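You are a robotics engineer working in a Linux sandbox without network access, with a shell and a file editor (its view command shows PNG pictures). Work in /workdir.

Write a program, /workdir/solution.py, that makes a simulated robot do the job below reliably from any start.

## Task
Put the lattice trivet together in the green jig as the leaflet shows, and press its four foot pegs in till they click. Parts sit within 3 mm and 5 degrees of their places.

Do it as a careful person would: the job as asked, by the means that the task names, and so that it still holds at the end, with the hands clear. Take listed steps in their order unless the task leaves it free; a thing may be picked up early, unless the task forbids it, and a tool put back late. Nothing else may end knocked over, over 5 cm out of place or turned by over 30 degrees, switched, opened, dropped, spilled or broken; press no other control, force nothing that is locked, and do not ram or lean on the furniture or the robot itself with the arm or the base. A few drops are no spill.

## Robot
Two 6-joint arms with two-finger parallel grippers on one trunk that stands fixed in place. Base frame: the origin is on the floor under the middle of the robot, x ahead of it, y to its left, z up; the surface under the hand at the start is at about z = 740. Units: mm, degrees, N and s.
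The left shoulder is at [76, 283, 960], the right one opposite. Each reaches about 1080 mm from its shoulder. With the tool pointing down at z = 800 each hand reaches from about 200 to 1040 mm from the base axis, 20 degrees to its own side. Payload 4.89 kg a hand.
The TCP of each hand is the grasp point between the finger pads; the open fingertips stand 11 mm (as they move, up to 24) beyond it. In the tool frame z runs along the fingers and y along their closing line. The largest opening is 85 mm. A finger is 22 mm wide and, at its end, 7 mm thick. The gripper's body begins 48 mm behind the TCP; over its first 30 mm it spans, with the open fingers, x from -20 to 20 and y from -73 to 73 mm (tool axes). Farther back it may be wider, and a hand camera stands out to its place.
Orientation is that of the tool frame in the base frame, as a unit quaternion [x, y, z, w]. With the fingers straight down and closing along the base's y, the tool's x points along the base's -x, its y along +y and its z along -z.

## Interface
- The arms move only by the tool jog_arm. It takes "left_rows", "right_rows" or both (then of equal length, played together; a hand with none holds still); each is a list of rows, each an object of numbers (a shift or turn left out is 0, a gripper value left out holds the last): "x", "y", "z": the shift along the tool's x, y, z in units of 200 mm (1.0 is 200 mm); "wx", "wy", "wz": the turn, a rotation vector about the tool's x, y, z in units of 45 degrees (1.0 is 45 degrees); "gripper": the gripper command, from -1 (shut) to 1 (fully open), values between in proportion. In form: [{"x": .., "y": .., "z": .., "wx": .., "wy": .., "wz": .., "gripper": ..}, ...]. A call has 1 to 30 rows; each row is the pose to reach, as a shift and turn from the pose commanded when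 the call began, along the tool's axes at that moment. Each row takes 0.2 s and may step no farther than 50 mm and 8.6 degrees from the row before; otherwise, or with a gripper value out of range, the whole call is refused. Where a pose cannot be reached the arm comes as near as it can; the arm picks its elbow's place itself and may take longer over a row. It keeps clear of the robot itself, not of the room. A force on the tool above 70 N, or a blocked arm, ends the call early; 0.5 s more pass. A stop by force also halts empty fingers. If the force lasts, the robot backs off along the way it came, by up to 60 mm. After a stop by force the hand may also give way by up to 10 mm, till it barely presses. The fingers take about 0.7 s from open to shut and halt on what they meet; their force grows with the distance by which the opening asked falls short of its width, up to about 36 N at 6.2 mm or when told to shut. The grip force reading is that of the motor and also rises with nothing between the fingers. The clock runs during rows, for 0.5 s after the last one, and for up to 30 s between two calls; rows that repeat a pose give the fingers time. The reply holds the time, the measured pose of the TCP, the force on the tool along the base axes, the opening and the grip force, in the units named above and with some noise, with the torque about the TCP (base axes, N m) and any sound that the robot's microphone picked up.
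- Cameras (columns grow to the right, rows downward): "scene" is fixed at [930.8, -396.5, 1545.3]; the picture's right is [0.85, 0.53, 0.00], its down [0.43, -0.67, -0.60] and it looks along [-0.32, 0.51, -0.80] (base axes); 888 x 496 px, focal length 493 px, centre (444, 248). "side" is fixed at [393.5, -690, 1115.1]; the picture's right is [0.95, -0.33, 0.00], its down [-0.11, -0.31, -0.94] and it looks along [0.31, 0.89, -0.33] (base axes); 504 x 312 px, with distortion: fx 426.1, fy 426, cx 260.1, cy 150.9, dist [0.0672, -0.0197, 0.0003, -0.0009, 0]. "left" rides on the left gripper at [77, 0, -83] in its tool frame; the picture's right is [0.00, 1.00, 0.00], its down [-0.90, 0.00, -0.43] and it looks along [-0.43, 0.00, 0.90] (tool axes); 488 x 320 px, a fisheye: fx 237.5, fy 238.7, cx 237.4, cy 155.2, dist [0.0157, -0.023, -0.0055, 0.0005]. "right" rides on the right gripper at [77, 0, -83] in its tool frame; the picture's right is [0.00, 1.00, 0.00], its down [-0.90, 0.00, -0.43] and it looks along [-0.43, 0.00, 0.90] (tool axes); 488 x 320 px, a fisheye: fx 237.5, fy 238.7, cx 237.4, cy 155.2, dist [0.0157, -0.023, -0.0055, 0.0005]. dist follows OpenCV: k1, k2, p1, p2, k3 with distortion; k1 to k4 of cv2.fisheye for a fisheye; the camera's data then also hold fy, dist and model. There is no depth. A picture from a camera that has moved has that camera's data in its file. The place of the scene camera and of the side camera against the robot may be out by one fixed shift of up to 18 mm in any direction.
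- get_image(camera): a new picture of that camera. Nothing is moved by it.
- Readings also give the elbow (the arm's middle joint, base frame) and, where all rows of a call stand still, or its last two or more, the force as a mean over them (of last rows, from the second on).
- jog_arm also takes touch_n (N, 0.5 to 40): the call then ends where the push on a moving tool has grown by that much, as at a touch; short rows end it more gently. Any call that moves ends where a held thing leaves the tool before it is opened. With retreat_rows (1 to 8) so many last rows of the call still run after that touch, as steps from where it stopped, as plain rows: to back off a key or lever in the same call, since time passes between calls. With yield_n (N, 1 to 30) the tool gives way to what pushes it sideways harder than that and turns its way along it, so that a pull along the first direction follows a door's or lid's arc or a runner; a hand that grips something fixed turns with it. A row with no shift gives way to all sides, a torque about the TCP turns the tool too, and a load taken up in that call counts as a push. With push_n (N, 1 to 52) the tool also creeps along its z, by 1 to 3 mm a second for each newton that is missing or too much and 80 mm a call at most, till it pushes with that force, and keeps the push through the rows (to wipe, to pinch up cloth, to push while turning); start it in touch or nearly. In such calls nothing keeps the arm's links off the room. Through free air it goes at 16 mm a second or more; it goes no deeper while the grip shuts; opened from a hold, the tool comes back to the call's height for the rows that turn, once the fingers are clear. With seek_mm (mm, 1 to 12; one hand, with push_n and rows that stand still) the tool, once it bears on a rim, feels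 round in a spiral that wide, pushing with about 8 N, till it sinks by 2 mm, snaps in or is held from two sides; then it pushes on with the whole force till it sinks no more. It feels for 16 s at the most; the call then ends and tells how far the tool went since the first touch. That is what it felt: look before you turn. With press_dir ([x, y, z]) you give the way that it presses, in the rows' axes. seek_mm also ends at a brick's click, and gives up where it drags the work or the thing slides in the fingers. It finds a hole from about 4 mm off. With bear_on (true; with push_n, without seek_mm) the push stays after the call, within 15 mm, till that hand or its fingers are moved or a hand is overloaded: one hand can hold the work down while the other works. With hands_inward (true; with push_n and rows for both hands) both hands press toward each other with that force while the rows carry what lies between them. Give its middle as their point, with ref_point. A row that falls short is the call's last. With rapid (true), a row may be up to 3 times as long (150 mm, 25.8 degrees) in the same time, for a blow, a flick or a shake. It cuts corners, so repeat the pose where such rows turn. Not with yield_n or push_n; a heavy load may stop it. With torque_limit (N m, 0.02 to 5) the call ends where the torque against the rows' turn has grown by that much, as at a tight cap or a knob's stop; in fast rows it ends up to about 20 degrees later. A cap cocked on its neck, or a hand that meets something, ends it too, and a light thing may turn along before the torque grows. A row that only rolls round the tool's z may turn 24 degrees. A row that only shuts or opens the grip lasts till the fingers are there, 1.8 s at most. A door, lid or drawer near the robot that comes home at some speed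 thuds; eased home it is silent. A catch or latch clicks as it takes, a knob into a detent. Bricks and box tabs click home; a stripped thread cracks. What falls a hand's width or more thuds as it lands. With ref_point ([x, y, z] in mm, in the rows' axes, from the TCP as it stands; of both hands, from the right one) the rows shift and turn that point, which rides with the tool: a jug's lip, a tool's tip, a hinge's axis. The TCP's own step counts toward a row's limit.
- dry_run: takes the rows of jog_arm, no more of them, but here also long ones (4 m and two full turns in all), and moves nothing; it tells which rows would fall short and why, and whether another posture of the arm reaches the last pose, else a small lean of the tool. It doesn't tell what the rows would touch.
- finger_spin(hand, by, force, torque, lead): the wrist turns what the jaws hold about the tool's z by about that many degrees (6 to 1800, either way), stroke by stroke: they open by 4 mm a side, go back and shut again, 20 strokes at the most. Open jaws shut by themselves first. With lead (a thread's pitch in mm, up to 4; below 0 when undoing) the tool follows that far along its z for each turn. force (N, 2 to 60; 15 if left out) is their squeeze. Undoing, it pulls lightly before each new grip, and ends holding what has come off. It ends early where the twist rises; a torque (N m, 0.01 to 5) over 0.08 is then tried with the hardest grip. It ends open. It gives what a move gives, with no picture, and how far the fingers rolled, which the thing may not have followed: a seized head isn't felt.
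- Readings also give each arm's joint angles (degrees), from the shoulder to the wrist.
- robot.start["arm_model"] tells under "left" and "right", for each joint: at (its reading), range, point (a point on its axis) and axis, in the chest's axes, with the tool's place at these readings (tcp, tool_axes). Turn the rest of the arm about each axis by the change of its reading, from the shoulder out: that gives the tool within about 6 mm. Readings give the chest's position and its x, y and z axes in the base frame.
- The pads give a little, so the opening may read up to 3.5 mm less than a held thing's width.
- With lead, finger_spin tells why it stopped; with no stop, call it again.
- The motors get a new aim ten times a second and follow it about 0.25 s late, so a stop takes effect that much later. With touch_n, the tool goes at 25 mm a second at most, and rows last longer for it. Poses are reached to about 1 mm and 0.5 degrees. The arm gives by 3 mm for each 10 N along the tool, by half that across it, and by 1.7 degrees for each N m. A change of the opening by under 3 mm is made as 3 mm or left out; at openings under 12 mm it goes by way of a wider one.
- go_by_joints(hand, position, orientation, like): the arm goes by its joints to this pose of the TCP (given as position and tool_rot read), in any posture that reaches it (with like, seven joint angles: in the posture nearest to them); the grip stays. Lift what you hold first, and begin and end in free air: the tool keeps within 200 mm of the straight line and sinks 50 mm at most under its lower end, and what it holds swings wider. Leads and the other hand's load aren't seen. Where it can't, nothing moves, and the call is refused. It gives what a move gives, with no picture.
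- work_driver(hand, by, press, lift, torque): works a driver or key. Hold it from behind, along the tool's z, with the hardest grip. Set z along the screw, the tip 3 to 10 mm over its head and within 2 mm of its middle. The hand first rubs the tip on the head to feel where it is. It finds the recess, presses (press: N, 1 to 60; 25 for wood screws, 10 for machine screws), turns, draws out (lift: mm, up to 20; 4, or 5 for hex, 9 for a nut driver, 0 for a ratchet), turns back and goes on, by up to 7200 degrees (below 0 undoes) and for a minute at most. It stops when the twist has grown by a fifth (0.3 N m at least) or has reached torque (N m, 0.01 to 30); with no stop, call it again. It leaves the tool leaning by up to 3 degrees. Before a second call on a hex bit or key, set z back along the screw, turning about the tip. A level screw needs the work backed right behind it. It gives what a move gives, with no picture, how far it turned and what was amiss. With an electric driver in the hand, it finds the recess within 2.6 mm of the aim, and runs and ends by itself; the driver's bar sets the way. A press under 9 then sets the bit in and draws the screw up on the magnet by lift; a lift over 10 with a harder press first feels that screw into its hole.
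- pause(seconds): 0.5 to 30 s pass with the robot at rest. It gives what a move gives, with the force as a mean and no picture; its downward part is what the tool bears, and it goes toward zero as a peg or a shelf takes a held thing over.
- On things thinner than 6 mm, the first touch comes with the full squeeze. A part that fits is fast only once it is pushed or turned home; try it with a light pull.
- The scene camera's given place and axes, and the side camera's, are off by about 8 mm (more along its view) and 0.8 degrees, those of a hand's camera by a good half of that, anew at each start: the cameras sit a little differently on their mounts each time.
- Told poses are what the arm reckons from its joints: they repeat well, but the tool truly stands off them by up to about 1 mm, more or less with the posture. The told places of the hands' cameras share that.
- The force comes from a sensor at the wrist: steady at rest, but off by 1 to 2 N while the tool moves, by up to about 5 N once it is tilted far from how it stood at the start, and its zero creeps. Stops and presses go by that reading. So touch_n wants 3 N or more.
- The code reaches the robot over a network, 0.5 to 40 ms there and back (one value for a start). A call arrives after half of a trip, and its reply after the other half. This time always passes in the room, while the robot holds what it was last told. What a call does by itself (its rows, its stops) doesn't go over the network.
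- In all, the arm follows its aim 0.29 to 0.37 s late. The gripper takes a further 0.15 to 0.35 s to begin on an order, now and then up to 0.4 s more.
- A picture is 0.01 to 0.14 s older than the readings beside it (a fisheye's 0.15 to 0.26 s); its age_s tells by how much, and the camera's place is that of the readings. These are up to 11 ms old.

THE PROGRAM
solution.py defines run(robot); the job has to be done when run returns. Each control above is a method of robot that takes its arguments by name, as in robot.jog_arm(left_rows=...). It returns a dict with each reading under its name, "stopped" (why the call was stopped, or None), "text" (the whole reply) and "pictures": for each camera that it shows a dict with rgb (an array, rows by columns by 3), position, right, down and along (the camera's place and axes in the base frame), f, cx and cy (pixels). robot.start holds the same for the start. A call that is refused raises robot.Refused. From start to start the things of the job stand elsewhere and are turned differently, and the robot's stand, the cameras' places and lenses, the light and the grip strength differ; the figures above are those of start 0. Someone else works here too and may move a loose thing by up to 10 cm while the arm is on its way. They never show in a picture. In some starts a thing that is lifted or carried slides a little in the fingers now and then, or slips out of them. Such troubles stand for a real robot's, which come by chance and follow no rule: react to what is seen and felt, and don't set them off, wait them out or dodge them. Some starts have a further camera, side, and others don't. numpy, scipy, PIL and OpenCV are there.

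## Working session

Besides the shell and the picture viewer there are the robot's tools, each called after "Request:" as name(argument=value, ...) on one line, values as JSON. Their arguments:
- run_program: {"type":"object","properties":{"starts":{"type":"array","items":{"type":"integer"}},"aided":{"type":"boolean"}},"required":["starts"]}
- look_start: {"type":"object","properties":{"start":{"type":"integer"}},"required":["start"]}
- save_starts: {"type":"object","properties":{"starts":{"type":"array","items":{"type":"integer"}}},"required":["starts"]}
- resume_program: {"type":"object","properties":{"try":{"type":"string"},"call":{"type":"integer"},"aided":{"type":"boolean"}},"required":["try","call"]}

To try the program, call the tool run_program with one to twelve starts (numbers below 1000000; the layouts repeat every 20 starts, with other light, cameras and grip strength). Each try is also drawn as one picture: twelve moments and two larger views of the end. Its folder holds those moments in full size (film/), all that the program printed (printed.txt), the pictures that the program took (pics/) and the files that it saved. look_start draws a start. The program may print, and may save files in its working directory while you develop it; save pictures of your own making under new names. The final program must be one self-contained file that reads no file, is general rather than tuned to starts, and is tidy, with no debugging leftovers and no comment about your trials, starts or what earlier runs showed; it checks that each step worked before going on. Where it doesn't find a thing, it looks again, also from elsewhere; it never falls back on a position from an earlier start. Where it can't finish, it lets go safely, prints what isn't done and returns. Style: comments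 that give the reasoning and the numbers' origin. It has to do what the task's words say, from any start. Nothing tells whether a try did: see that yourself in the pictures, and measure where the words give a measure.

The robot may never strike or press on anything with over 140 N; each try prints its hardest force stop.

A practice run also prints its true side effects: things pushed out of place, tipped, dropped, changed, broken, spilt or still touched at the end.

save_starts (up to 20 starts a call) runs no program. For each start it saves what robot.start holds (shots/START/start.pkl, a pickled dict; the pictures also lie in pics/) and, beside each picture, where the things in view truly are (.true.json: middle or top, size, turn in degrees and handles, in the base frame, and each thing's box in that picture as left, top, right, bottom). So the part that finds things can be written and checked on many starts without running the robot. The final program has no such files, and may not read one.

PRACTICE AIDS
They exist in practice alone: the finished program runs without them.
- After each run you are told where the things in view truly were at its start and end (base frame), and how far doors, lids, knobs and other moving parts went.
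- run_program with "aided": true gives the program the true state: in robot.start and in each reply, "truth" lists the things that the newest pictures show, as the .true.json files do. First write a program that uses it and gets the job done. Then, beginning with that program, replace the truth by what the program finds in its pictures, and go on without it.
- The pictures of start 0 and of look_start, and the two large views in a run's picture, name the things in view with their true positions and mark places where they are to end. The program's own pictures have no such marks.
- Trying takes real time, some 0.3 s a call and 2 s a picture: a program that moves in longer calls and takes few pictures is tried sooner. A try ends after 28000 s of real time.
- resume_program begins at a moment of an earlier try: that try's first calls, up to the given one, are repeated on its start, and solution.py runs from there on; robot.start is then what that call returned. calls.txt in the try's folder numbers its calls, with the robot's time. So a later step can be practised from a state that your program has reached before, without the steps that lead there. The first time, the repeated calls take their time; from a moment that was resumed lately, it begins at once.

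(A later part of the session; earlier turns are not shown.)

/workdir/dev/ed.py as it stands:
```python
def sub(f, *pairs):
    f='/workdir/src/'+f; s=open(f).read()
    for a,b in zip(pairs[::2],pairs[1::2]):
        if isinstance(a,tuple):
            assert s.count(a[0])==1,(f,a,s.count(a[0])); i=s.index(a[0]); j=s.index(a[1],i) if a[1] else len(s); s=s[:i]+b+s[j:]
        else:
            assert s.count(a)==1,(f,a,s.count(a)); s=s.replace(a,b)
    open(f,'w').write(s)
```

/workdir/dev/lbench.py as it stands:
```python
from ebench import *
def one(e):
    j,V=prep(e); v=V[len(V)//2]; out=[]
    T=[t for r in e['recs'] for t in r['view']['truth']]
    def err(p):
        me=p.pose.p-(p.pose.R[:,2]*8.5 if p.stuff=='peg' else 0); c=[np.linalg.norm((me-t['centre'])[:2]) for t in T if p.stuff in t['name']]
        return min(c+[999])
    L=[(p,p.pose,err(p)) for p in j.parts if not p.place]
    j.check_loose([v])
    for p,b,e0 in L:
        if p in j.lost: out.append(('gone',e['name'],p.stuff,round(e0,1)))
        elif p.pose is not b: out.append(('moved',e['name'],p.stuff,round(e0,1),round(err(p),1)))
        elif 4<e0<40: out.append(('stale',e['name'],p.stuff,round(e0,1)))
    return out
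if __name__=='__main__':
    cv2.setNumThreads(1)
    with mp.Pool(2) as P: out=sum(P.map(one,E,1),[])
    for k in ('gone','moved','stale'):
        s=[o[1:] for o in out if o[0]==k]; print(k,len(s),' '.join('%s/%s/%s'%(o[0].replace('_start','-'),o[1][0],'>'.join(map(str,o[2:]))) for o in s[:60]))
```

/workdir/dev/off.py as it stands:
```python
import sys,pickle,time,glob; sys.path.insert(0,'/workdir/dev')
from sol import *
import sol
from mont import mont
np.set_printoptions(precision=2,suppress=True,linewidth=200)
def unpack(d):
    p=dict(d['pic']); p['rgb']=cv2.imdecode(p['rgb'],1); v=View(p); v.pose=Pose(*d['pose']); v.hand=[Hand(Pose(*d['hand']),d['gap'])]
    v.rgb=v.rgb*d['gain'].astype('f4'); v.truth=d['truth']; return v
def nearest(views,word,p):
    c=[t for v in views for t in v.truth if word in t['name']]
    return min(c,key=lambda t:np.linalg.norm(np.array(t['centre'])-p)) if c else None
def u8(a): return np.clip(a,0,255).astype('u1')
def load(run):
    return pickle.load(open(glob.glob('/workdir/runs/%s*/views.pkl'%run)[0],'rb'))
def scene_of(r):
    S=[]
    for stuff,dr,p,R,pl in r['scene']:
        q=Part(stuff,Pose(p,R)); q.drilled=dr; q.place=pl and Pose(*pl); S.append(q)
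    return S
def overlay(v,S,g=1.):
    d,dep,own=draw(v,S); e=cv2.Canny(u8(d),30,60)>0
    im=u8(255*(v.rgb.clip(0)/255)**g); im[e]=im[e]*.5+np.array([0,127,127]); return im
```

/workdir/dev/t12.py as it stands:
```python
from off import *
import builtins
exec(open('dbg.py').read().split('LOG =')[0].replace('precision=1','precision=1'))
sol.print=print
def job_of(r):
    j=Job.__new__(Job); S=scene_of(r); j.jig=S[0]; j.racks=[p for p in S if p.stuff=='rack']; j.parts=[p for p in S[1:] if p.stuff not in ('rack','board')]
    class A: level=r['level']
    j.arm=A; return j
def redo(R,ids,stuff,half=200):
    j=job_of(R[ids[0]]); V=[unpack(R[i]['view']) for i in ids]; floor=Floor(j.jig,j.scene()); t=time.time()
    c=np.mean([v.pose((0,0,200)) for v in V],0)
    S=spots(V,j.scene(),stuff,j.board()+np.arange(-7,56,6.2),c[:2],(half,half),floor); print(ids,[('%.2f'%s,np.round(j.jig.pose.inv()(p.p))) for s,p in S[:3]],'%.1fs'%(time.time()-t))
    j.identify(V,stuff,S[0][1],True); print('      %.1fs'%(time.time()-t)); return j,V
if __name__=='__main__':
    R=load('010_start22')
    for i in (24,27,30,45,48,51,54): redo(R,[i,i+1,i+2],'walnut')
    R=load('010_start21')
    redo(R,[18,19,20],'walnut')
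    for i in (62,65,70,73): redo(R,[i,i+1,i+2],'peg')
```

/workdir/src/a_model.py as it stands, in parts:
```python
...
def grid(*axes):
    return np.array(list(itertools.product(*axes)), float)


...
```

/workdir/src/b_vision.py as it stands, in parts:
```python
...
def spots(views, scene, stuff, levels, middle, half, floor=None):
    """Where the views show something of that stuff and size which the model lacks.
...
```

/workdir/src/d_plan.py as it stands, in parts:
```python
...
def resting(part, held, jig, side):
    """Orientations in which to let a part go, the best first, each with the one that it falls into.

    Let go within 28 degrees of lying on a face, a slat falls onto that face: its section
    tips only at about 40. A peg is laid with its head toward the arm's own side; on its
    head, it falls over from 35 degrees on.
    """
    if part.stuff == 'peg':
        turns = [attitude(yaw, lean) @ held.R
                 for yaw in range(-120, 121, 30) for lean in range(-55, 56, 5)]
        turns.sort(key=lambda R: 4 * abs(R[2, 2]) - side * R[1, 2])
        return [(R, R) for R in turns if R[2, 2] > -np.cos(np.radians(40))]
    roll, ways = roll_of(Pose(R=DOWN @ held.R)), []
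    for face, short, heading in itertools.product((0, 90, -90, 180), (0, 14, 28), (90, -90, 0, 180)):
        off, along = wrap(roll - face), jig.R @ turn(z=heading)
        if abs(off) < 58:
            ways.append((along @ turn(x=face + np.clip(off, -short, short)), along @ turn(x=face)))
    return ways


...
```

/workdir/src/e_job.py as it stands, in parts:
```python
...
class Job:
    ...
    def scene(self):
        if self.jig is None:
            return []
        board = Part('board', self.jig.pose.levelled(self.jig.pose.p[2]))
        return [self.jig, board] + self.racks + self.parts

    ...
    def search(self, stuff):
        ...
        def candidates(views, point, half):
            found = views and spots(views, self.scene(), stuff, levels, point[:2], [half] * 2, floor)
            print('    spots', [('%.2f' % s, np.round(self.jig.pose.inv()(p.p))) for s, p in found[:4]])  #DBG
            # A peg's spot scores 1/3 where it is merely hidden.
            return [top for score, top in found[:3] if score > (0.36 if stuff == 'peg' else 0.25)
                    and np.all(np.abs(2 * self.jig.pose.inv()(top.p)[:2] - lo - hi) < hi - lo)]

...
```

```bash
cd /workdir/dev && cat dbg.py sab.py && head -30 tbench.py chain.py
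```

```text
import pickle, builtins
np.set_printoptions(precision=1, suppress=True, linewidth=200)
def pack(v):
    p = dict(v.picture); p['rgb'] = cv2.imencode('.png', np.asarray(p['rgb'], np.uint8))[1]
    return dict(pic=p, pose=(v.pose.p, v.pose.R), hand=(v.hand[0].pose.p, v.hand[0].pose.R), gap=v.gap, truth=v.truth, gain=v.rgb.mean((0, 1)) / np.asarray(v.picture['rgb']).mean((0, 1)))
def say(self, part, views):
    c = [t for v in views for t in (v.truth or []) if part.stuff in t['name']]
    me = part.pose.p - (part.pose.R[:, 2] * 8.5 if part.stuff == 'peg' else 0)
    out = '@%s tilt %.0f' % (np.round(self.jig.pose.inv()(me)), tilt_of(part.pose))
    if c:
        t = min(c, key=lambda t: np.linalg.norm(t['centre'] - me))
        out += ' err %s tt %s' % (me - t['centre'], t.get('tilt'))
    return out
Job.say = say
LOG = open('log.txt', 'w'); VIEWS = []
def print(*a):
    builtins.print(*a, file=LOG, flush=True)
    if str(a[0]).startswith(('Stopped', 'The trivet')): builtins.print(*a)
_look = Job.look
def look(self):
    v = _look(self); a = self.arm
    VIEWS.append(dict(view=pack(v), side=a.side, level=getattr(a, 'level', None), load=self.parts.index(a.load) if a.load else None, held=a.load and (a.held.p, a.held.R),
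                      scene=[(p.stuff, p.drilled, p.pose.p, p.pose.R, p.place and (p.place.p, p.place.R)) for p in self.scene()]))
    print('        [view %d]' % (len(VIEWS) - 1))
    return v
Job.look = look
_run = run
def run(robot):
    try: _run(robot)
    finally: pickle.dump(VIEWS, open('views.pkl', 'wb'))


# ---- sabotage: drop things mid-carry
SAB = dict(rng=None, on=False, n=0, P={'walnut': 0.3, 'maple': 0.4, 'peg': 0.3}, MAX=6, TUMBLE=0.5)
_carry = Job.carry
def carry(self, goal):
    if SAB['rng'] is None: SAB['rng'] = np.random.default_rng(int(np.asarray(self.robot.start['pictures']['left']['rgb'], np.int64).sum()))
    SAB['on'] = SAB['n'] < SAB['MAX'] and SAB['rng'].random() < SAB['P'][self.arm.load.stuff]
    try: _carry(self, goal)
    finally: SAB['on'] = False
Job.carry = carry
_play = Arm.play
def play(self, poses, gap=None, touching=False, **options):
    if not SAB['on']: return _play(self, poses, gap, touching, **options)
    SAB['on'] = False; SAB['n'] += 1
    k = int(SAB['rng'].integers(2, max(len(poses) - 1, 3))); load = self.load
    _play(self, poses[:k])
    if load.stuff != 'peg' and SAB['rng'].random() < SAB['TUMBLE'] and self.aim.R[2, 2] < -0.9:
        slat = self.pose @ self.held; ang = SAB['rng'].uniform(35, 55)
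        opts = [(slat.turned(x=s * ang) @ self.held.inv()).raised(12) for s in (1, -1)]
        goal = min(opts, key=lambda t: np.linalg.norm(t.backed(300).p[:2] - (300, 0)))
        if self.reaches(goal): self.go(self.aim.raised(12), goal, step=15); print('    tumble')
        _play(self, [self.aim], gap=self.gap + 14, touching=True); self.gripped = 0
        self.load.pose = self.pose @ self.held; self.load = None
        self.go(self.aim.backed(40), step=20); print('    SABOTAGE', load.name, k, len(poses))
        raise Trouble('tumbled')
    _play(self, (poses[k:] + poses[-1:] * 3)[:3], gap=self.gap + 6, touching=True)
    print('    SABOTAGE', load.name, k, len(poses))
    _play(self, [self.aim], gap=0, touching=True)
    if self.load:
        self.load.pose = self.pose @ self.held; self.load = None
        raise Trouble('sabotage kept hold')
Arm.play = play
==> tbench.py <==
from t12 import *
import re,os,multiprocessing as mp
sol.print=lambda *a:None
def one(d):
    if not os.path.exists(d+'/views.pkl') or not os.path.exists(d+'/log.txt'): return []
    R=pickle.load(open(d+'/views.pkl','rb')); groups=[]; cur=None
    for line in open(d+'/log.txt'):
        m=re.search(r'\[view (\d+)\]',line)
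        if line.startswith('calib'): cur=[]; groups.append(cur)
        elif m and cur is not None and len(cur)<3: cur.append(int(m.group(1)))
        elif not m: cur=None
    out=[]
    for ids in groups:
        if not ids: continue
        j=job_of(R[ids[0]]); j.lost=[]; V=[unpack(R[i]['view']) for i in ids]; side=1 if R[ids[0]]['side']=='left' else -1
        it=iter(V); j.arm.sign=side; j.view_of=lambda *a:next(it,None); n=len(j.parts); j.take_stock()
        new=[p for p in j.parts[n:] if p.stuff!='peg']
        bad=[(p.stuff,np.round(j.jig.pose.inv()(p.pose.p)).tolist(),round(tilt_of(p.pose)),p.drilled) for p in new if tilt_of(p.pose)>.1]
        pat=''.join('D' if p.drilled else 'p' for p in sorted(new,key=lambda p:p.pose.p[0]))
        out.append((pat,side,os.path.basename(d),bad))
    return out
if __name__=='__main__':
    cv2.setNumThreads(1); import collections; C=collections.Counter()
    with mp.Pool(2) as P:
        for o in P.imap(one,sorted(sum([glob.glob('/workdir/runs/%s_start*'%r) for r in sys.argv[1:]],[])),1):
            for l in o:
                C[l[:2]]+=1
                if l[3] or l[0] not in('pDDp','DpDp'): print(l,flush=True)
    print(C)

==> chain.py <==
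from off import *
import collections
class Rob: pass
def arms_of(k):
    r=Rob(); r.start=pickle.load(open(f'/workdir/shots/{k}/start.pkl','rb'))
    L,R=Arm(r,'left'),Arm(r,'right'); L.partner,R.partner=R,L; return L,R
def scene(rng,step):
    jig=Part('jig',Pose((rng.choice([603,653,703,753]),rng.choice([-30,20,70,120]),772)))
    S=[jig,Part('board',jig.pose)]
    for i,(stuff,dr,place) in enumerate(STEPS):
        if stuff=='peg': S.append(Part('rack',jig.pose@Pose((155,-75+50*(i-8),1))))
        if i==step: continue
        if i<step: p=Part(stuff,jig.pose@place); p.place=place
        elif stuff=='peg': p=Part(stuff,jig.pose@Pose((155,-75+50*(i-8),10)))
        else: p=Part(stuff,jig.pose@Pose(([-7,49,-63,105][i%4],245 if stuff=='walnut' else -245,-3),turn(z=90)))
        S.append(p)
    return jig,S
def fallen(rng,jig,S,step):
    stuff,_,place=STEPS[step]; part=Part(stuff,Pose()); floor=Floor(jig,S)
    for _ in range(1000):
        if stuff=='peg':
            p=jig.pose((rng.uniform(-110,195),rng.uniform(-250,250),0)); head=rng.random()<.25
            R=turn(z=rng.uniform(0,360))@turn(y=180 if head else 90); part.pose=Pose(p,R)
            pts=part.pose(part.outline()); f=floor(pts)
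            if np.ptp(f)>1: continue
            part.pose=part.pose.raised(f.max()-pts[:,2].min()); return part
        if stuff=='maple' and rng.random()<.15:
            part.pose=jig.pose@Pose((rng.uniform(-25,25),place.p[1],19),turn(z=rng.choice([0,180]))@turn(x=rng.choice([48,-48,132,-132],p=[.4,.4,.1,.1]))); return part
        side=1 if stuff=='walnut' else -1
        p=jig.pose((rng.uniform(-100,140),side*rng.uniform(-60,300),0))
```

```bash
cd /workdir/dev && python3 - <<'E'
from ed import sub
sub('d_plan.py',
"""    for face, short, heading in itertools.product((0, 90, -90, 180), (0, 14, 28), (90, -90, 0, 180)):
""",
"""    for face, short, heading in grid((0, 90, -90, 180), (0, 14, 28), (90, -90, 0, 180)):
""")
sub('e_job.py',
"""            found = views and spots(views, self.scene(), stuff, levels, point[:2], [half] * 2, floor)
""",
"""            area = point[:2], (half, half)
            found = views and spots(views, self.scene(), stuff, levels, *area, floor)
""")
E
cd /workdir && dev/build.sh dev/dbg.py dev/sab.py && cd dev && export OMP_NUM_THREADS=1 && time timeout 550 python3 tbench.py 016 017 2>&1 | tail -8
```

```text
1875 solution.py
Counter({('pDDp', 1): 22, ('DpDp', -1): 22})
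real	2m3.171s
user	3m52.345s
sys	0m3.552s
```

```bash
cd /workdir/dev && export OMP_NUM_THREADS=1 && sed -n 30,80p chain.py; (time timeout 280 python3 chain.py 0 12 0 4 2>&1 | tail -8) & (time timeout 280 python3 lbench.py 2>&1 | tail -8); wait
```

```text
        p=jig.pose((rng.uniform(-100,140),side*rng.uniform(-60,300),0))
        yaw=90+rng.normal()*8 if stuff=='walnut' else rng.uniform(0,180)
        pose=Pose(p,turn(z=yaw+rng.choice([0,180]))@turn(x=rng.choice([0,90,-90,180],p=[.4,.25,.25,.1])))
        part.pose=floor.bear(part,pose)
        if abs(part.pose.R[2,0])<.3: return part
def chain(arms,jig,S,part,place,log):
    S=S+[part]; out=[]
    for rnd in range(6):
        P=Planner(jig,S,part); order=sorted(arms,key=lambda a:np.linalg.norm(np.array([part.pose.p,jig.pose(place.p)])[:,:2]-a.pivots[0,:2],axis=1).max())
        plan=P.grasp(order,place)
        if plan is None:
            s=P.way_out()
            if s is None: return out+['STUCK']
            out.append('drag'); part.pose=Pose(part.pose.p+s,part.pose.R)
            if part.stuff=='peg' and tilt_of(part.pose)>150: part.pose=Pose((*part.pose.p[:2],Floor(jig,S[:-1])(part.pose.p)+7.8),turn(z=np.degrees(np.arctan2(s[1],s[0])))@turn(y=-90))
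            continue
        arm,grasp,opening=plan; held=in_jaws(part,grasp.inv()); arm.aim=part.pose@grasp; arm.held=held
        t=P.way_in(arm,held,place)
        if t: return out+(['in'] if P.route(arm,t.raised(30)) else ['NOROUTE'])
        h=P.handover(arm,held)
        if h:
            if not P.route(arm,h[0]): return out+['NOROUTE-pass']
            out.append('pass'); part.pose=h[0]@held; arm=arm.partner; held=in_jaws(part,h[1].inv()@part.pose); arm.aim=h[1]; arm.held=held
        t=P.rest(arm,held)
        if t is None: return out+['NOREST']
        if not P.route(arm,t.raised(10)): return out+['NOROUTE-rest']
        out.append('rest'); q=t@held
        if part.stuff=='peg': part.pose=Pose((*q.p[:2],759+7.8),turn(z=np.degrees(np.arctan2(q.R[1,2],q.R[0,2])))@turn(y=90))
        else: part.pose=Pose((*q.p[:2],769),turn(z=q.yaw())@turn(x=90*round(roll_of(q)/90)))
    return out+['LOOP']
if __name__=='__main__':
    lo,hi,n0,n1=map(int,sys.argv[1:5]); C=collections.Counter(); A=[arms_of(k) for k in range(3)]
    for n in range(n0,n1):
        rng=np.random.default_rng(n); step=rng.integers(lo,hi); jig,S=scene(rng,step); part=fallen(rng,jig,S,step); t=time.time()
        d='%d step %d jig %s @%s yaw %.0f roll %.0f tilt %.0f'%(n,step,jig.pose.p[:2],np.round(jig.pose.inv()(part.pose.p)),part.pose.yaw(),roll_of(part.pose),tilt_of(part.pose))
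        out=chain(A[n%3],jig,S,part,STEPS[step][2],None); C[' '.join(out)]+=1
        if out[-1]!='in' or 'drag' in out or time.time()-t>25: print(d,out,'%.0fs'%(time.time()-t),flush=True)
    print(C)
Counter({'rest in': 2, 'pass rest in': 1, 'in': 1})
gone 1 013-82:25/w/108.7
moved 12 013-74:19/m/1.0>3.8 013-74:24/w/0.2>2.9 013-75:54/m/15.5>1.1 013-78:156/m/3.7>0.8 013-78:185/m/3.7>1.1 013-78:191/m/3.7>0.7 013-78:209/m/3.7>2.2 013-79:31/m/1.4>0.4 016-111:34/m/0.4>2.4 016-111:42/m/4.7>1.0 016-115:39/m/3.0>2.1 017-135:31/m/0.4>2.6
stale 18 011-40:23/w/4.1 011-40:23/w/4.5 011-40:23/p/4.6 011-40:23/p/4.9 013-72:22/m/6.0 013-75:46/m/15.5 013-78:185/m/23.9 013-78:191/m/23.9 013-78:209/m/23.9 016-118:27/w/30.9 016-118:33/w/30.9 017-129:19/m/4.5 017-129:25/m/4.5 017-129:37/m/4.5 017-129:45/m/4.5 017-129:57/m/4.5 017-129:63/m/4.5 017-129:67/m/4.5
real	0m10.077s
user	0m6.400s
sys	0m0.261s

real	0m36.794s
user	1m3.850s
sys	0m0.771s
```

Request:
run_program(starts=[140,141,142,143,144,145,146,147,148,149,150,151], aided=true)

```text
start 140: the program ran to its end; ended at 1102 s after 487 calls; force stops 0; side effects: none; picture: runs/018_start140/film.png
truly, at the start (base frame, mm): drilled walnut slat middle [646.0, 315.0, 769.0], turned -88.0 degrees; drilled maple slat middle [702.0, -175.0, 769.0], turned -92.0 degrees; plain walnut slat middle [590.0, 315.0, 769.0], turned -89.0 degrees; plain maple slat middle [758.0, -175.0, 769.0], turned -91.0 degrees; plain walnut slat middle [758.0, 315.0, 769.0], turned -91.0 degrees; plain maple slat middle [646.0, -175.0, 769.0], turned -89.0 degrees; drilled walnut slat middle [702.0, 315.0, 769.0], turned -92.0 degrees; drilled maple slat middle [590.0, -175.0, 769.0], turned -88.0 degrees; foot peg middle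 [808.0, 145.0, 774.0], turned -90.0 degrees; foot peg middle [808.0, 95.0, 774.0], turned -90.0 degrees; foot peg middle [808.0, 45.0, 774.0], turned -90.0 degrees; foot peg middle [808.0, -5.0, 774.0], turned -90.0 degrees; trivet jig middle [653.0, 70.0, 766.0], turned -90.0 degrees; trivet kit board middle [695.0, 70.0, 757.0], turned -90.0 degrees
truly, at the end (base frame, mm): drilled walnut slat middle [584.0, 69.0, 778.0], turned -90.0 degrees; drilled maple slat middle [653.0, 139.0, 777.0], turned -180.0 degrees; plain walnut slat middle [630.0, 69.0, 777.0], turned -90.0 degrees; plain maple slat middle [653.0, 47.0, 777.0], turned -180.0 degrees; plain walnut slat middle [676.0, 70.0, 777.0], turned -90.0 degrees; plain maple slat middle [653.0, 93.0, 777.0], turned -180.0 degrees; drilled walnut slat middle [722.0, 70.0, 778.0], turned -90.0 degrees; drilled maple slat middle [653.0, 1.0, 777.0], turned 0.0 degrees; foot peg middle [722.0, 139.0, 785.0], turned -89.0 degrees; foot peg middle [584.0, 138.0, 785.0], turned -91.0 degrees; foot peg middle [584.0, 0.0, 785.0], turned -90.0 degrees; foot peg middle [723.0, 1.0, 785.0], turned -91.0 degrees; oak drawer pull middle [405.0, -640.0, 754.0], turned 87.0 degrees; walnut candle block middle [485.0, -650.0, 754.0], turned 98.0 degrees; beech door wedge middle [570.0, -640.0, 754.0], turned 94.0 degrees; trivet jig middle [653.0, 70.0, 766.0], turned -90.0 degrees
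The trivet is together and its four pegs are home.

start 141: the program ran to its end; ended at 965 s after 448 calls; force stops 0; side effects: none; picture: runs/018_start141/film.png
truly, at the start (base frame, mm): drilled walnut slat middle [646.0, 265.0, 769.0], turned -88.0 degrees; drilled maple slat middle [702.0, -225.0, 769.0], turned -92.0 degrees; plain walnut slat middle [590.0, 265.0, 769.0], turned -89.0 degrees; plain maple slat middle [758.0, -225.0, 769.0], turned -91.0 degrees; plain walnut slat middle [758.0, 265.0, 769.0], turned -91.0 degrees; plain maple slat middle [646.0, -225.0, 769.0], turned -89.0 degrees; drilled walnut slat middle [702.0, 265.0, 769.0], turned -92.0 degrees; drilled maple slat middle [590.0, -225.0, 769.0], turned -88.0 degrees; foot peg middle [808.0, 95.0, 774.0], turned -90.0 degrees; foot peg middle [808.0, 45.0, 774.0], turned -90.0 degrees; foot peg middle [808.0, -5.0, 774.0], turned -90.0 degrees; foot peg middle [808.0, -55.0, 774.0], turned -90.0 degrees; trivet jig middle [653.0, 20.0, 766.0], turned -90.0 degrees; trivet kit board middle [695.0, 20.0, 757.0], turned -90.0 degrees
truly, at the end (base frame, mm): drilled walnut slat middle [585.0, 20.0, 778.0], turned -90.0 degrees; drilled maple slat middle [654.0, 89.0, 777.0], turned 180.0 degrees; plain walnut slat middle [677.0, 20.0, 777.0], turned -90.0 degrees; plain maple slat middle [654.0, -3.0, 777.0], turned 180.0 degrees; plain walnut slat middle [631.0, 20.0, 777.0], turned -90.0 degrees; plain maple slat middle [654.0, 43.0, 777.0], turned 0.0 degrees; drilled walnut slat middle [723.0, 19.0, 778.0], turned -90.0 degrees; drilled maple slat middle [654.0, -49.0, 777.0], turned 0.0 degrees; foot peg middle [723.0, 88.0, 785.0], turned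 -90.0 degrees; foot peg middle [585.0, 89.0, 785.0], turned -91.0 degrees; foot peg middle [585.0, -49.0, 785.0], turned -91.0 degrees; foot peg middle [723.0, -50.0, 785.0], turned -91.0 degrees; oak drawer pull middle [405.0, -690.0, 754.0], turned 87.0 degrees; walnut candle block middle [485.0, -700.0, 754.0], turned 98.0 degrees; beech door wedge middle [570.0, -690.0, 754.0], turned 94.0 degrees
The trivet is together and its four pegs are home.

start 142: the program ran to its end; ended at 1119 s after 510 calls; force stops 0; side effects: none; picture: runs/018_start142/film.png
truly, at the start (base frame, mm): drilled walnut slat middle [646.0, 315.0, 769.0], turned -88.0 degrees; drilled maple slat middle [702.0, -175.0, 769.0], turned -92.0 degrees; plain walnut slat middle [590.0, 315.0, 769.0], turned -89.0 degrees; plain maple slat middle [758.0, -175.0, 769.0], turned -91.0 degrees; plain walnut slat middle [758.0, 315.0, 769.0], turned -91.0 degrees; plain maple slat middle [646.0, -175.0, 769.0], turned -89.0 degrees; drilled walnut slat middle [702.0, 315.0, 769.0], turned -92.0 degrees; drilled maple slat middle [590.0, -175.0, 769.0], turned -88.0 degrees; foot peg middle [808.0, 145.0, 774.0], turned -90.0 degrees; foot peg middle [808.0, 95.0, 774.0], turned -90.0 degrees; foot peg middle [808.0, 45.0, 774.0], turned -90.0 degrees; foot peg middle [808.0, -5.0, 774.0], turned -90.0 degrees; trivet jig middle [653.0, 70.0, 766.0], turned -90.0 degrees; trivet kit board middle [695.0, 70.0, 757.0], turned -90.0 degrees; trivet leaflet middle [976.0, 46.0, 873.0], turned -89.0 degrees
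truly, at the end (base frame, mm): drilled walnut slat middle [585.0, 70.0, 778.0], turned -90.0 degrees; drilled maple slat middle [654.0, 1.0, 777.0], turned 180.0 degrees; plain walnut slat middle [631.0, 70.0, 777.0], turned -90.0 degrees; plain maple slat middle [654.0, 47.0, 777.0], turned 180.0 degrees; plain walnut slat middle [677.0, 70.0, 777.0], turned -90.0 degrees; plain maple slat middle [654.0, 93.0, 777.0], turned 0.0 degrees; drilled walnut slat middle [723.0, 70.0, 778.0], turned -90.0 degrees; drilled maple slat middle [654.0, 139.0, 777.0], turned 180.0 degrees; foot peg middle [723.0, 139.0, 785.0], turned -91.0 degrees; foot peg middle [585.0, 139.0, 785.0], turned -63.0 degrees; foot peg middle [585.0, 1.0, 785.0], turned -91.0 degrees; foot peg middle [723.0, 1.0, 785.0], turned -90.0 degrees; oak drawer pull middle [405.0, -640.0, 754.0], turned 87.0 degrees; walnut candle block middle [485.0, -650.0, 754.0], turned 98.0 degrees; beech door wedge middle [570.0, -640.0, 754.0], turned 94.0 degrees; trivet jig middle [654.0, 70.0, 766.0], turned -90.0 degrees
The trivet is together and its four pegs are home.

start 143: the program ran to its end; ended at 1337 s after 571 calls; force stops 0; side effects: none; picture: runs/018_start143/film.png
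truly, at the start (base frame, mm): drilled walnut slat middle [696.0, 265.0, 769.0], turned -88.0 degrees; drilled maple slat middle [752.0, -225.0, 769.0], turned -92.0 degrees; plain walnut slat middle [640.0, 265.0, 769.0], turned -89.0 degrees; plain maple slat middle [808.0, -225.0, 769.0], turned -91.0 degrees; plain walnut slat middle [808.0, 265.0, 769.0], turned -91.0 degrees; plain maple slat middle [696.0, -225.0, 769.0], turned -89.0 degrees; drilled walnut slat middle [752.0, 265.0, 769.0], turned -92.0 degrees; drilled maple slat middle [640.0, -225.0, 769.0], turned -88.0 degrees; foot peg middle [858.0, 95.0, 774.0], turned -90.0 degrees; foot peg middle [858.0, 45.0, 774.0], turned -90.0 degrees; foot peg middle [858.0, -5.0, 774.0], turned -90.0 degrees; foot peg middle [858.0, -55.0, 774.0], turned -90.0 degrees; trivet jig middle [703.0, 20.0, 766.0], turned -90.0 degrees; trivet kit board middle [745.0, 20.0, 757.0], turned -90.0 degrees
truly, at the end (base frame, mm): drilled walnut slat middle [635.0, 20.0, 778.0], turned -90.0 degrees; drilled maple slat middle [704.0, 89.0, 777.0], turned -180.0 degrees; plain walnut slat middle [681.0, 20.0, 777.0], turned -90.0 degrees; plain maple slat middle [704.0, -3.0, 777.0], turned -180.0 degrees; plain walnut slat middle [727.0, 20.0, 777.0], turned -90.0 degrees; plain maple slat middle [704.0, 43.0, 777.0], turned 0.0 degrees; drilled walnut slat middle [773.0, 20.0, 778.0], turned -90.0 degrees; drilled maple slat middle [704.0, -49.0, 777.0], turned 0.0 degrees; foot peg middle [773.0, 89.0, 785.0], turned -90.0 degrees; foot peg middle [635.0, 89.0, 785.0], turned -95.0 degrees; foot peg middle [636.0, -49.0, 785.0], turned -92.0 degrees; foot peg middle [773.0, -49.0, 785.0], turned -92.0 degrees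; oak drawer pull middle [455.0, -690.0, 754.0], turned 87.0 degrees; walnut candle block middle [535.0, -700.0, 754.0], turned 98.0 degrees; beech door wedge middle [620.0, -690.0, 754.0], turned 94.0 degrees
The trivet is together and its four pegs are home.

start 144: the program ran to its end; ended at 1236 s after 542 calls; force stops 0; side effects: none; picture: runs/018_start144/film.png
truly, at the start (base frame, mm): drilled walnut slat middle [596.0, 265.0, 769.0], turned -88.0 degrees; drilled maple slat middle [652.0, -225.0, 769.0], turned -92.0 degrees; plain walnut slat middle [540.0, 265.0, 769.0], turned -89.0 degrees; plain maple slat middle [708.0, -225.0, 769.0], turned -91.0 degrees; plain walnut slat middle [708.0, 265.0, 769.0], turned -91.0 degrees; plain maple slat middle [596.0, -225.0, 769.0], turned -89.0 degrees; drilled walnut slat middle [652.0, 265.0, 769.0], turned -92.0 degrees; drilled maple slat middle [540.0, -225.0, 769.0], turned -88.0 degrees; foot peg middle [758.0, 95.0, 774.0], turned -90.0 degrees; foot peg middle [758.0, 45.0, 774.0], turned -90.0 degrees; foot peg middle [758.0, -5.0, 774.0], turned -90.0 degrees; foot peg middle [758.0, -55.0, 774.0], turned -90.0 degrees; trivet jig middle [603.0, 20.0, 766.0], turned -90.0 degrees; trivet kit board middle [645.0, 20.0, 757.0], turned -90.0 degrees
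truly, at the end (base frame, mm): drilled walnut slat middle [534.0, 19.0, 778.0], turned -90.0 degrees; drilled maple slat middle [603.0, 89.0, 777.0], turned -180.0 degrees; plain walnut slat middle [580.0, 19.0, 777.0], turned -90.0 degrees; plain maple slat middle [603.0, -3.0, 777.0], turned -180.0 degrees; plain walnut slat middle [626.0, 20.0, 777.0], turned -90.0 degrees; plain maple slat middle [603.0, 43.0, 777.0], turned 0.0 degrees; drilled walnut slat middle [672.0, 20.0, 778.0], turned -90.0 degrees; drilled maple slat middle [603.0, -49.0, 777.0], turned 0.0 degrees; foot peg middle [534.0, 88.0, 785.0], turned 78.0 degrees; foot peg middle [535.0, -50.0, 785.0], turned -90.0 degrees; foot peg middle [672.0, 89.0, 785.0], turned -90.0 degrees; foot peg middle [672.0, -49.0, 785.0], turned -90.0 degrees; walnut candle block middle [435.0, -700.0, 754.0], turned 98.0 degrees; oak drawer pull middle [355.0, -690.0, 754.0], turned 87.0 degrees; beech door wedge middle [520.0, -690.0, 754.0], turned 94.0 degrees
The trivet is together and its four pegs are home.

start 145: the program ran to its end; ended at 1088 s after 492 calls; force stops 0; side effects: none; picture: runs/018_start145/film.png
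truly, at the start (base frame, mm): drilled walnut slat middle [646.0, 315.0, 769.0], turned -88.0 degrees; drilled maple slat middle [702.0, -175.0, 769.0], turned -92.0 degrees; plain walnut slat middle [590.0, 315.0, 769.0], turned -89.0 degrees; plain maple slat middle [758.0, -175.0, 769.0], turned -91.0 degrees; plain walnut slat middle [758.0, 315.0, 769.0], turned -91.0 degrees; plain maple slat middle [646.0, -175.0, 769.0], turned -89.0 degrees; drilled walnut slat middle [702.0, 315.0, 769.0], turned -92.0 degrees; drilled maple slat middle [590.0, -175.0, 769.0], turned -88.0 degrees; foot peg middle [808.0, 145.0, 774.0], turned -90.0 degrees; foot peg middle [808.0, 95.0, 774.0], turned -90.0 degrees; foot peg middle [808.0, 45.0, 774.0], turned -90.0 degrees; foot peg middle [808.0, -5.0, 774.0], turned -90.0 degrees; trivet jig middle [653.0, 70.0, 766.0], turned -90.0 degrees; trivet kit board middle [695.0, 70.0, 757.0], turned -90.0 degrees
truly, at the end (base frame, mm): drilled walnut slat middle [585.0, 69.0, 778.0], turned -90.0 degrees; drilled maple slat middle [654.0, 138.0, 777.0], turned -180.0 degrees; plain walnut slat middle [631.0, 69.0, 777.0], turned -90.0 degrees; plain maple slat middle [654.0, 46.0, 777.0], turned -180.0 degrees; plain walnut slat middle [677.0, 69.0, 777.0], turned -90.0 degrees; plain maple slat middle [654.0, 92.0, 777.0], turned -180.0 degrees; drilled walnut slat middle [723.0, 70.0, 778.0], turned -90.0 degrees; drilled maple slat middle [654.0, 0.0, 777.0], turned 0.0 degrees; foot peg middle [723.0, 139.0, 785.0], turned -90.0 degrees; foot peg middle [585.0, 138.0, 785.0], turned -116.0 degrees; foot peg middle [585.0, 0.0, 785.0], turned -90.0 degrees; foot peg middle [723.0, 1.0, 785.0], turned -90.0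 degrees; oak drawer pull middle [405.0, -640.0, 754.0], turned 87.0 degrees; walnut candle block middle [485.0, -650.0, 754.0], turned 98.0 degrees; beech door wedge middle [570.0, -640.0, 754.0], turned 94.0 degrees; trivet jig middle [654.0, 70.0, 766.0], turned -90.0 degrees
The trivet is together and its four pegs are home.

start 146: the program ran to its end; ended at 1100 s after 495 calls; force stops 0; side effects: none; picture: runs/018_start146/film.png
truly, at the start (base frame, mm): drilled walnut slat middle [646.0, 265.0, 769.0], turned -88.0 degrees; drilled maple slat middle [702.0, -225.0, 769.0], turned -92.0 degrees; plain walnut slat middle [590.0, 265.0, 769.0], turned -89.0 degrees; plain maple slat middle [758.0, -225.0, 769.0], turned -91.0 degrees; plain walnut slat middle [758.0, 265.0, 769.0], turned -91.0 degrees; plain maple slat middle [646.0, -225.0, 769.0], turned -89.0 degrees; drilled walnut slat middle [702.0, 265.0, 769.0], turned -92.0 degrees; drilled maple slat middle [590.0, -225.0, 769.0], turned -88.0 degrees; foot peg middle [808.0, 95.0, 774.0], turned -90.0 degrees; foot peg middle [808.0, 45.0, 774.0], turned -90.0 degrees; foot peg middle [808.0, -5.0, 774.0], turned -90.0 degrees; foot peg middle [808.0, -55.0, 774.0], turned -90.0 degrees; trivet jig middle [653.0, 20.0, 766.0], turned -90.0 degrees; trivet kit board middle [695.0, 20.0, 757.0], turned -90.0 degrees
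truly, at the end (base frame, mm): drilled walnut slat middle [585.0, 19.0, 778.0], turned -90.0 degrees; drilled maple slat middle [654.0, -50.0, 777.0], turned -180.0 degrees; plain walnut slat middle [631.0, 19.0, 777.0], turned -90.0 degrees; plain maple slat middle [654.0, -4.0, 777.0], turned 0.0 degrees; plain walnut slat middle [677.0, 19.0, 777.0], turned -90.0 degrees; plain maple slat middle [654.0, 42.0, 777.0], turned 0.0 degrees; drilled walnut slat middle [723.0, 19.0, 778.0], turned -90.0 degrees; drilled maple slat middle [654.0, 88.0, 777.0], turned 0.0 degrees; foot peg middle [723.0, 88.0, 785.0], turned -89.0 degrees; foot peg middle [585.0, 88.0, 785.0], turned -90.0 degrees; foot peg middle [585.0, -50.0, 785.0], turned -90.0 degrees; foot peg middle [723.0, -50.0, 785.0], turned -90.0 degrees; oak drawer pull middle [405.0, -690.0, 754.0], turned 87.0 degrees; walnut candle block middle [485.0, -700.0, 754.0], turned 98.0 degrees; beech door wedge middle [570.0, -690.0, 754.0], turned 94.0 degrees
The trivet is together and its four pegs are home.

start 147: the program ran to its end; ended at 872 s after 412 calls; force stops 0; side effects: none; picture: runs/018_start147/film.png
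truly, at the start (base frame, mm): drilled walnut slat middle [646.0, 265.0, 769.0], turned -88.0 degrees; drilled maple slat middle [702.0, -225.0, 769.0], turned -92.0 degrees; plain walnut slat middle [590.0, 265.0, 769.0], turned -89.0 degrees; plain maple slat middle [758.0, -225.0, 769.0], turned -91.0 degrees; plain walnut slat middle [758.0, 265.0, 769.0], turned -91.0 degrees; plain maple slat middle [646.0, -225.0, 769.0], turned -89.0 degrees; drilled walnut slat middle [702.0, 265.0, 769.0], turned -92.0 degrees; drilled maple slat middle [590.0, -225.0, 769.0], turned -88.0 degrees; foot peg middle [808.0, 95.0, 774.0], turned -90.0 degrees; foot peg middle [808.0, 45.0, 774.0], turned -90.0 degrees; foot peg middle [808.0, -5.0, 774.0], turned -90.0 degrees; foot peg middle [808.0, -55.0, 774.0], turned -90.0 degrees; trivet jig middle [653.0, 20.0, 766.0], turned -90.0 degrees; trivet kit board middle [695.0, 20.0, 757.0], turned -90.0 degrees
truly, at the end (base frame, mm): drilled walnut slat middle [585.0, 19.0, 778.0], turned -90.0 degrees; drilled maple slat middle [654.0, 88.0, 777.0], turned -180.0 degrees; plain walnut slat middle [631.0, 19.0, 777.0], turned -90.0 degrees; plain maple slat middle [654.0, -4.0, 777.0], turned 180.0 degrees; plain walnut slat middle [677.0, 19.0, 777.0], turned -90.0 degrees; plain maple slat middle [654.0, 42.0, 777.0], turned 0.0 degrees; drilled walnut slat middle [723.0, 19.0, 778.0], turned -90.0 degrees; drilled maple slat middle [654.0, -50.0, 777.0], turned 0.0 degrees; foot peg middle [723.0, 88.0, 785.0], turned -89.0 degrees; foot peg middle [586.0, 88.0, 785.0], turned -90.0 degrees; foot peg middle [585.0, -50.0, 785.0], turned -89.0 degrees; foot peg middle [723.0, -50.0, 785.0], turned -89.0 degrees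; oak drawer pull middle [405.0, -690.0, 754.0], turned 87.0 degrees; walnut candle block middle [485.0, -700.0, 754.0], turned 98.0 degrees; beech door wedge middle [570.0, -690.0, 754.0], turned 94.0 degrees
The trivet is together and its four pegs are home.

start 148: the program ran to its end; ended at 1205 s after 528 calls; force stops 0; side effects: none; picture: runs/018_start148/film.png
truly, at the start (base frame, mm): drilled walnut slat middle [596.0, 315.0, 769.0], turned -88.0 degrees; drilled maple slat middle [652.0, -175.0, 769.0], turned -92.0 degrees; plain walnut slat middle [540.0, 315.0, 769.0], turned -89.0 degrees; plain maple slat middle [708.0, -175.0, 769.0], turned -91.0 degrees; plain walnut slat middle [708.0, 315.0, 769.0], turned -91.0 degrees; plain maple slat middle [596.0, -175.0, 769.0], turned -89.0 degrees; drilled walnut slat middle [652.0, 315.0, 769.0], turned -92.0 degrees; drilled maple slat middle [540.0, -175.0, 769.0], turned -88.0 degrees; foot peg middle [758.0, 145.0, 774.0], turned -90.0 degrees; foot peg middle [758.0, 95.0, 774.0], turned -90.0 degrees; foot peg middle [758.0, 45.0, 774.0], turned -90.0 degrees; foot peg middle [758.0, -5.0, 774.0], turned -90.0 degrees; trivet jig middle [603.0, 70.0, 766.0], turned -90.0 degrees; trivet kit board middle [645.0, 70.0, 757.0], turned -90.0 degrees
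truly, at the end (base frame, mm): drilled walnut slat middle [535.0, 69.0, 778.0], turned -90.0 degrees; drilled maple slat middle [604.0, 138.0, 777.0], turned 180.0 degrees; plain walnut slat middle [581.0, 69.0, 777.0], turned -90.0 degrees; plain maple slat middle [604.0, 46.0, 777.0], turned 180.0 degrees; plain walnut slat middle [627.0, 69.0, 777.0], turned -90.0 degrees; plain maple slat middle [604.0, 92.0, 777.0], turned 180.0 degrees; drilled walnut slat middle [673.0, 69.0, 778.0], turned -90.0 degrees; drilled maple slat middle [604.0, 0.0, 777.0], turned 0.0 degrees; foot peg middle [673.0, 138.0, 785.0], turned -91.0 degrees; foot peg middle [536.0, 138.0, 785.0], turned -91.0 degrees; foot peg middle [535.0, 0.0, 785.0], turned -90.0 degrees; foot peg middle [673.0, 0.0, 785.0], turned -90.0 degrees; walnut candle block middle [435.0, -650.0, 754.0], turned 98.0 degrees; oak drawer pull middle [355.0, -640.0, 754.0], turned 87.0 degrees; beech door wedge middle [520.0, -640.0, 754.0], turned 94.0 degrees; trivet jig middle [604.0, 69.0, 766.0], turned -90.0 degrees
The trivet is together and its four pegs are home.

start 149: the program ran to its end; ended at 1468 s after 611 calls; force stops 0; side effects: none; picture: runs/018_start149/film.png
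truly, at the start (base frame, mm): drilled walnut slat middle [646.0, 365.0, 769.0], turned -88.0 degrees; drilled maple slat middle [702.0, -125.0, 769.0], turned -92.0 degrees; plain walnut slat middle [590.0, 365.0, 769.0], turned -89.0 degrees; plain maple slat middle [758.0, -125.0, 769.0], turned -91.0 degrees; plain walnut slat middle [758.0, 365.0, 769.0], turned -91.0 degrees; plain maple slat middle [646.0, -125.0, 769.0], turned -89.0 degrees; drilled walnut slat middle [702.0, 365.0, 769.0], turned -92.0 degrees; drilled maple slat middle [590.0, -125.0, 769.0], turned -88.0 degrees; foot peg middle [808.0, 195.0, 774.0], turned -90.0 degrees; foot peg middle [808.0, 145.0, 774.0], turned -90.0 degrees; foot peg middle [808.0, 95.0, 774.0], turned -90.0 degrees; foot peg middle [808.0, 45.0, 774.0], turned -90.0 degrees; trivet jig middle [653.0, 120.0, 766.0], turned -90.0 degrees; trivet kit board middle [695.0, 120.0, 757.0], turned -90.0 degrees
truly, at the end (base frame, mm): drilled walnut slat middle [585.0, 120.0, 778.0], turned -90.0 degrees; drilled maple slat middle [654.0, 189.0, 777.0], turned -180.0 degrees; plain walnut slat middle [631.0, 120.0, 777.0], turned -90.0 degrees; plain maple slat middle [654.0, 97.0, 777.0], turned -180.0 degrees; plain walnut slat middle [677.0, 120.0, 777.0], turned -90.0 degrees; plain maple slat middle [654.0, 143.0, 777.0], turned -180.0 degrees; drilled walnut slat middle [723.0, 120.0, 778.0], turned -90.0 degrees; drilled maple slat middle [654.0, 51.0, 777.0], turned 180.0 degrees; foot peg middle [723.0, 189.0, 785.0], turned -90.0 degrees; foot peg middle [585.0, 189.0, 785.0], turned -90.0 degrees; foot peg middle [585.0, 51.0, 785.0], turned -90.0 degrees; foot peg middle [723.0, 51.0, 785.0], turned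 -95.0 degrees; oak drawer pull middle [405.0, -590.0, 754.0], turned 87.0 degrees; walnut candle block middle [485.0, -600.0, 754.0], turned 98.0 degrees; beech door wedge middle [570.0, -590.0, 754.0], turned 94.0 degrees; trivet jig middle [654.0, 120.0, 766.0], turned -90.0 degrees
The trivet is together and its four pegs are home.

start 150: the program ran to its end; ended at 1713 s after 540 calls; force stops 0; side effects: none; picture: runs/018_start150/film.png
truly, at the start (base frame, mm): drilled walnut slat middle [696.0, 215.0, 769.0], turned -88.0 degrees; drilled maple slat middle [752.0, -275.0, 769.0], turned -92.0 degrees; plain walnut slat middle [640.0, 215.0, 769.0], turned -89.0 degrees; plain maple slat middle [808.0, -275.0, 769.0], turned -91.0 degrees; plain walnut slat middle [808.0, 215.0, 769.0], turned -91.0 degrees; plain maple slat middle [696.0, -275.0, 769.0], turned -89.0 degrees; drilled walnut slat middle [752.0, 215.0, 769.0], turned -92.0 degrees; drilled maple slat middle [640.0, -275.0, 769.0], turned -88.0 degrees; foot peg middle [858.0, 45.0, 774.0], turned -90.0 degrees; foot peg middle [858.0, -5.0, 774.0], turned -90.0 degrees; foot peg middle [858.0, -55.0, 774.0], turned -90.0 degrees; foot peg middle [858.0, -105.0, 774.0], turned -90.0 degrees; trivet jig middle [703.0, -30.0, 766.0], turned -90.0 degrees; trivet kit board middle [745.0, -30.0, 757.0], turned -90.0 degrees
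truly, at the end (base frame, mm): drilled walnut slat middle [635.0, -31.0, 777.0], turned -90.0 degrees; drilled maple slat middle [752.0, -275.0, 769.0], turned -92.0 degrees; plain walnut slat middle [687.0, 102.0, 769.0], turned 180.0 degrees; plain maple slat middle [808.0, -275.0, 769.0], turned -91.0 degrees; plain walnut slat middle [808.0, 215.0, 769.0], turned -91.0 degrees; plain maple slat middle [696.0, -275.0, 769.0], turned -89.0 degrees; drilled walnut slat middle [772.0, -30.0, 777.0], turned -90.0 degrees; drilled maple slat middle [640.0, -275.0, 769.0], turned -88.0 degrees; foot peg middle [858.0, 45.0, 774.0], turned -90.0 degrees; foot peg middle [858.0, -5.0, 774.0], turned -90.0 degrees; foot peg middle [858.0, -55.0, 774.0], turned -90.0 degrees; foot peg middle [858.0, -105.0, 774.0], turned -90.0 degrees; oak drawer pull middle [455.0, -740.0, 754.0], turned 87.0 degrees; walnut candle block middle [535.0, -750.0, 754.0], turned 98.0 degrees
Stopped: too many tries failed

start 151: the program ran to its end; ended at 856 s after 425 calls; force stops 0; side effects: none; picture: runs/018_start151/film.png
truly, at the start (base frame, mm): drilled walnut slat middle [746.0, 365.0, 769.0], turned -88.0 degrees; drilled maple slat middle [802.0, -125.0, 769.0], turned -92.0 degrees; plain walnut slat middle [690.0, 365.0, 769.0], turned -89.0 degrees; plain maple slat middle [858.0, -125.0, 769.0], turned -91.0 degrees; plain walnut slat middle [858.0, 365.0, 769.0], turned -91.0 degrees; plain maple slat middle [746.0, -125.0, 769.0], turned -89.0 degrees; drilled walnut slat middle [802.0, 365.0, 769.0], turned -92.0 degrees; drilled maple slat middle [690.0, -125.0, 769.0], turned -88.0 degrees; foot peg middle [908.0, 195.0, 774.0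], turned -90.0 degrees; foot peg middle [908.0, 145.0, 774.0], turned -90.0 degrees; foot peg middle [908.0, 95.0, 774.0], turned -90.0 degrees; foot peg middle [908.0, 45.0, 774.0], turned -90.0 degrees; trivet jig middle [753.0, 120.0, 766.0], turned -90.0 degrees; trivet kit board middle [795.0, 120.0, 757.0], turned -90.0 degrees
truly, at the end (base frame, mm): drilled walnut slat middle [685.0, 120.0, 778.0], turned -90.0 degrees; drilled maple slat middle [754.0, 189.0, 777.0], turned -180.0 degrees; plain walnut slat middle [731.0, 121.0, 777.0], turned -90.0 degrees; plain maple slat middle [754.0, 98.0, 777.0], turned -180.0 degrees; plain walnut slat middle [777.0, 121.0, 777.0], turned -90.0 degrees; plain maple slat middle [754.0, 144.0, 777.0], turned -180.0 degrees; drilled walnut slat middle [823.0, 121.0, 778.0], turned -90.0 degrees; drilled maple slat middle [754.0, 52.0, 777.0], turned 0.0 degrees; foot peg middle [971.0, 195.0, 748.0], turned -89.0 degrees; foot peg middle [685.0, 51.0, 785.0], turned -90.0 degrees; foot peg middle [823.0, 52.0, 785.0], turned -90.0 degrees; foot peg middle [760.0, 388.0, 768.0], turned -1.0 degrees; oak drawer pull middle [505.0, -590.0, 754.0], turned 87.0 degrees; walnut candle block middle [585.0, -600.0, 754.0], turned 98.0 degrees; beech door wedge middle [670.0, -590.0, 754.0], turned 94.0 degrees
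Stopped: a peg part was not found
```

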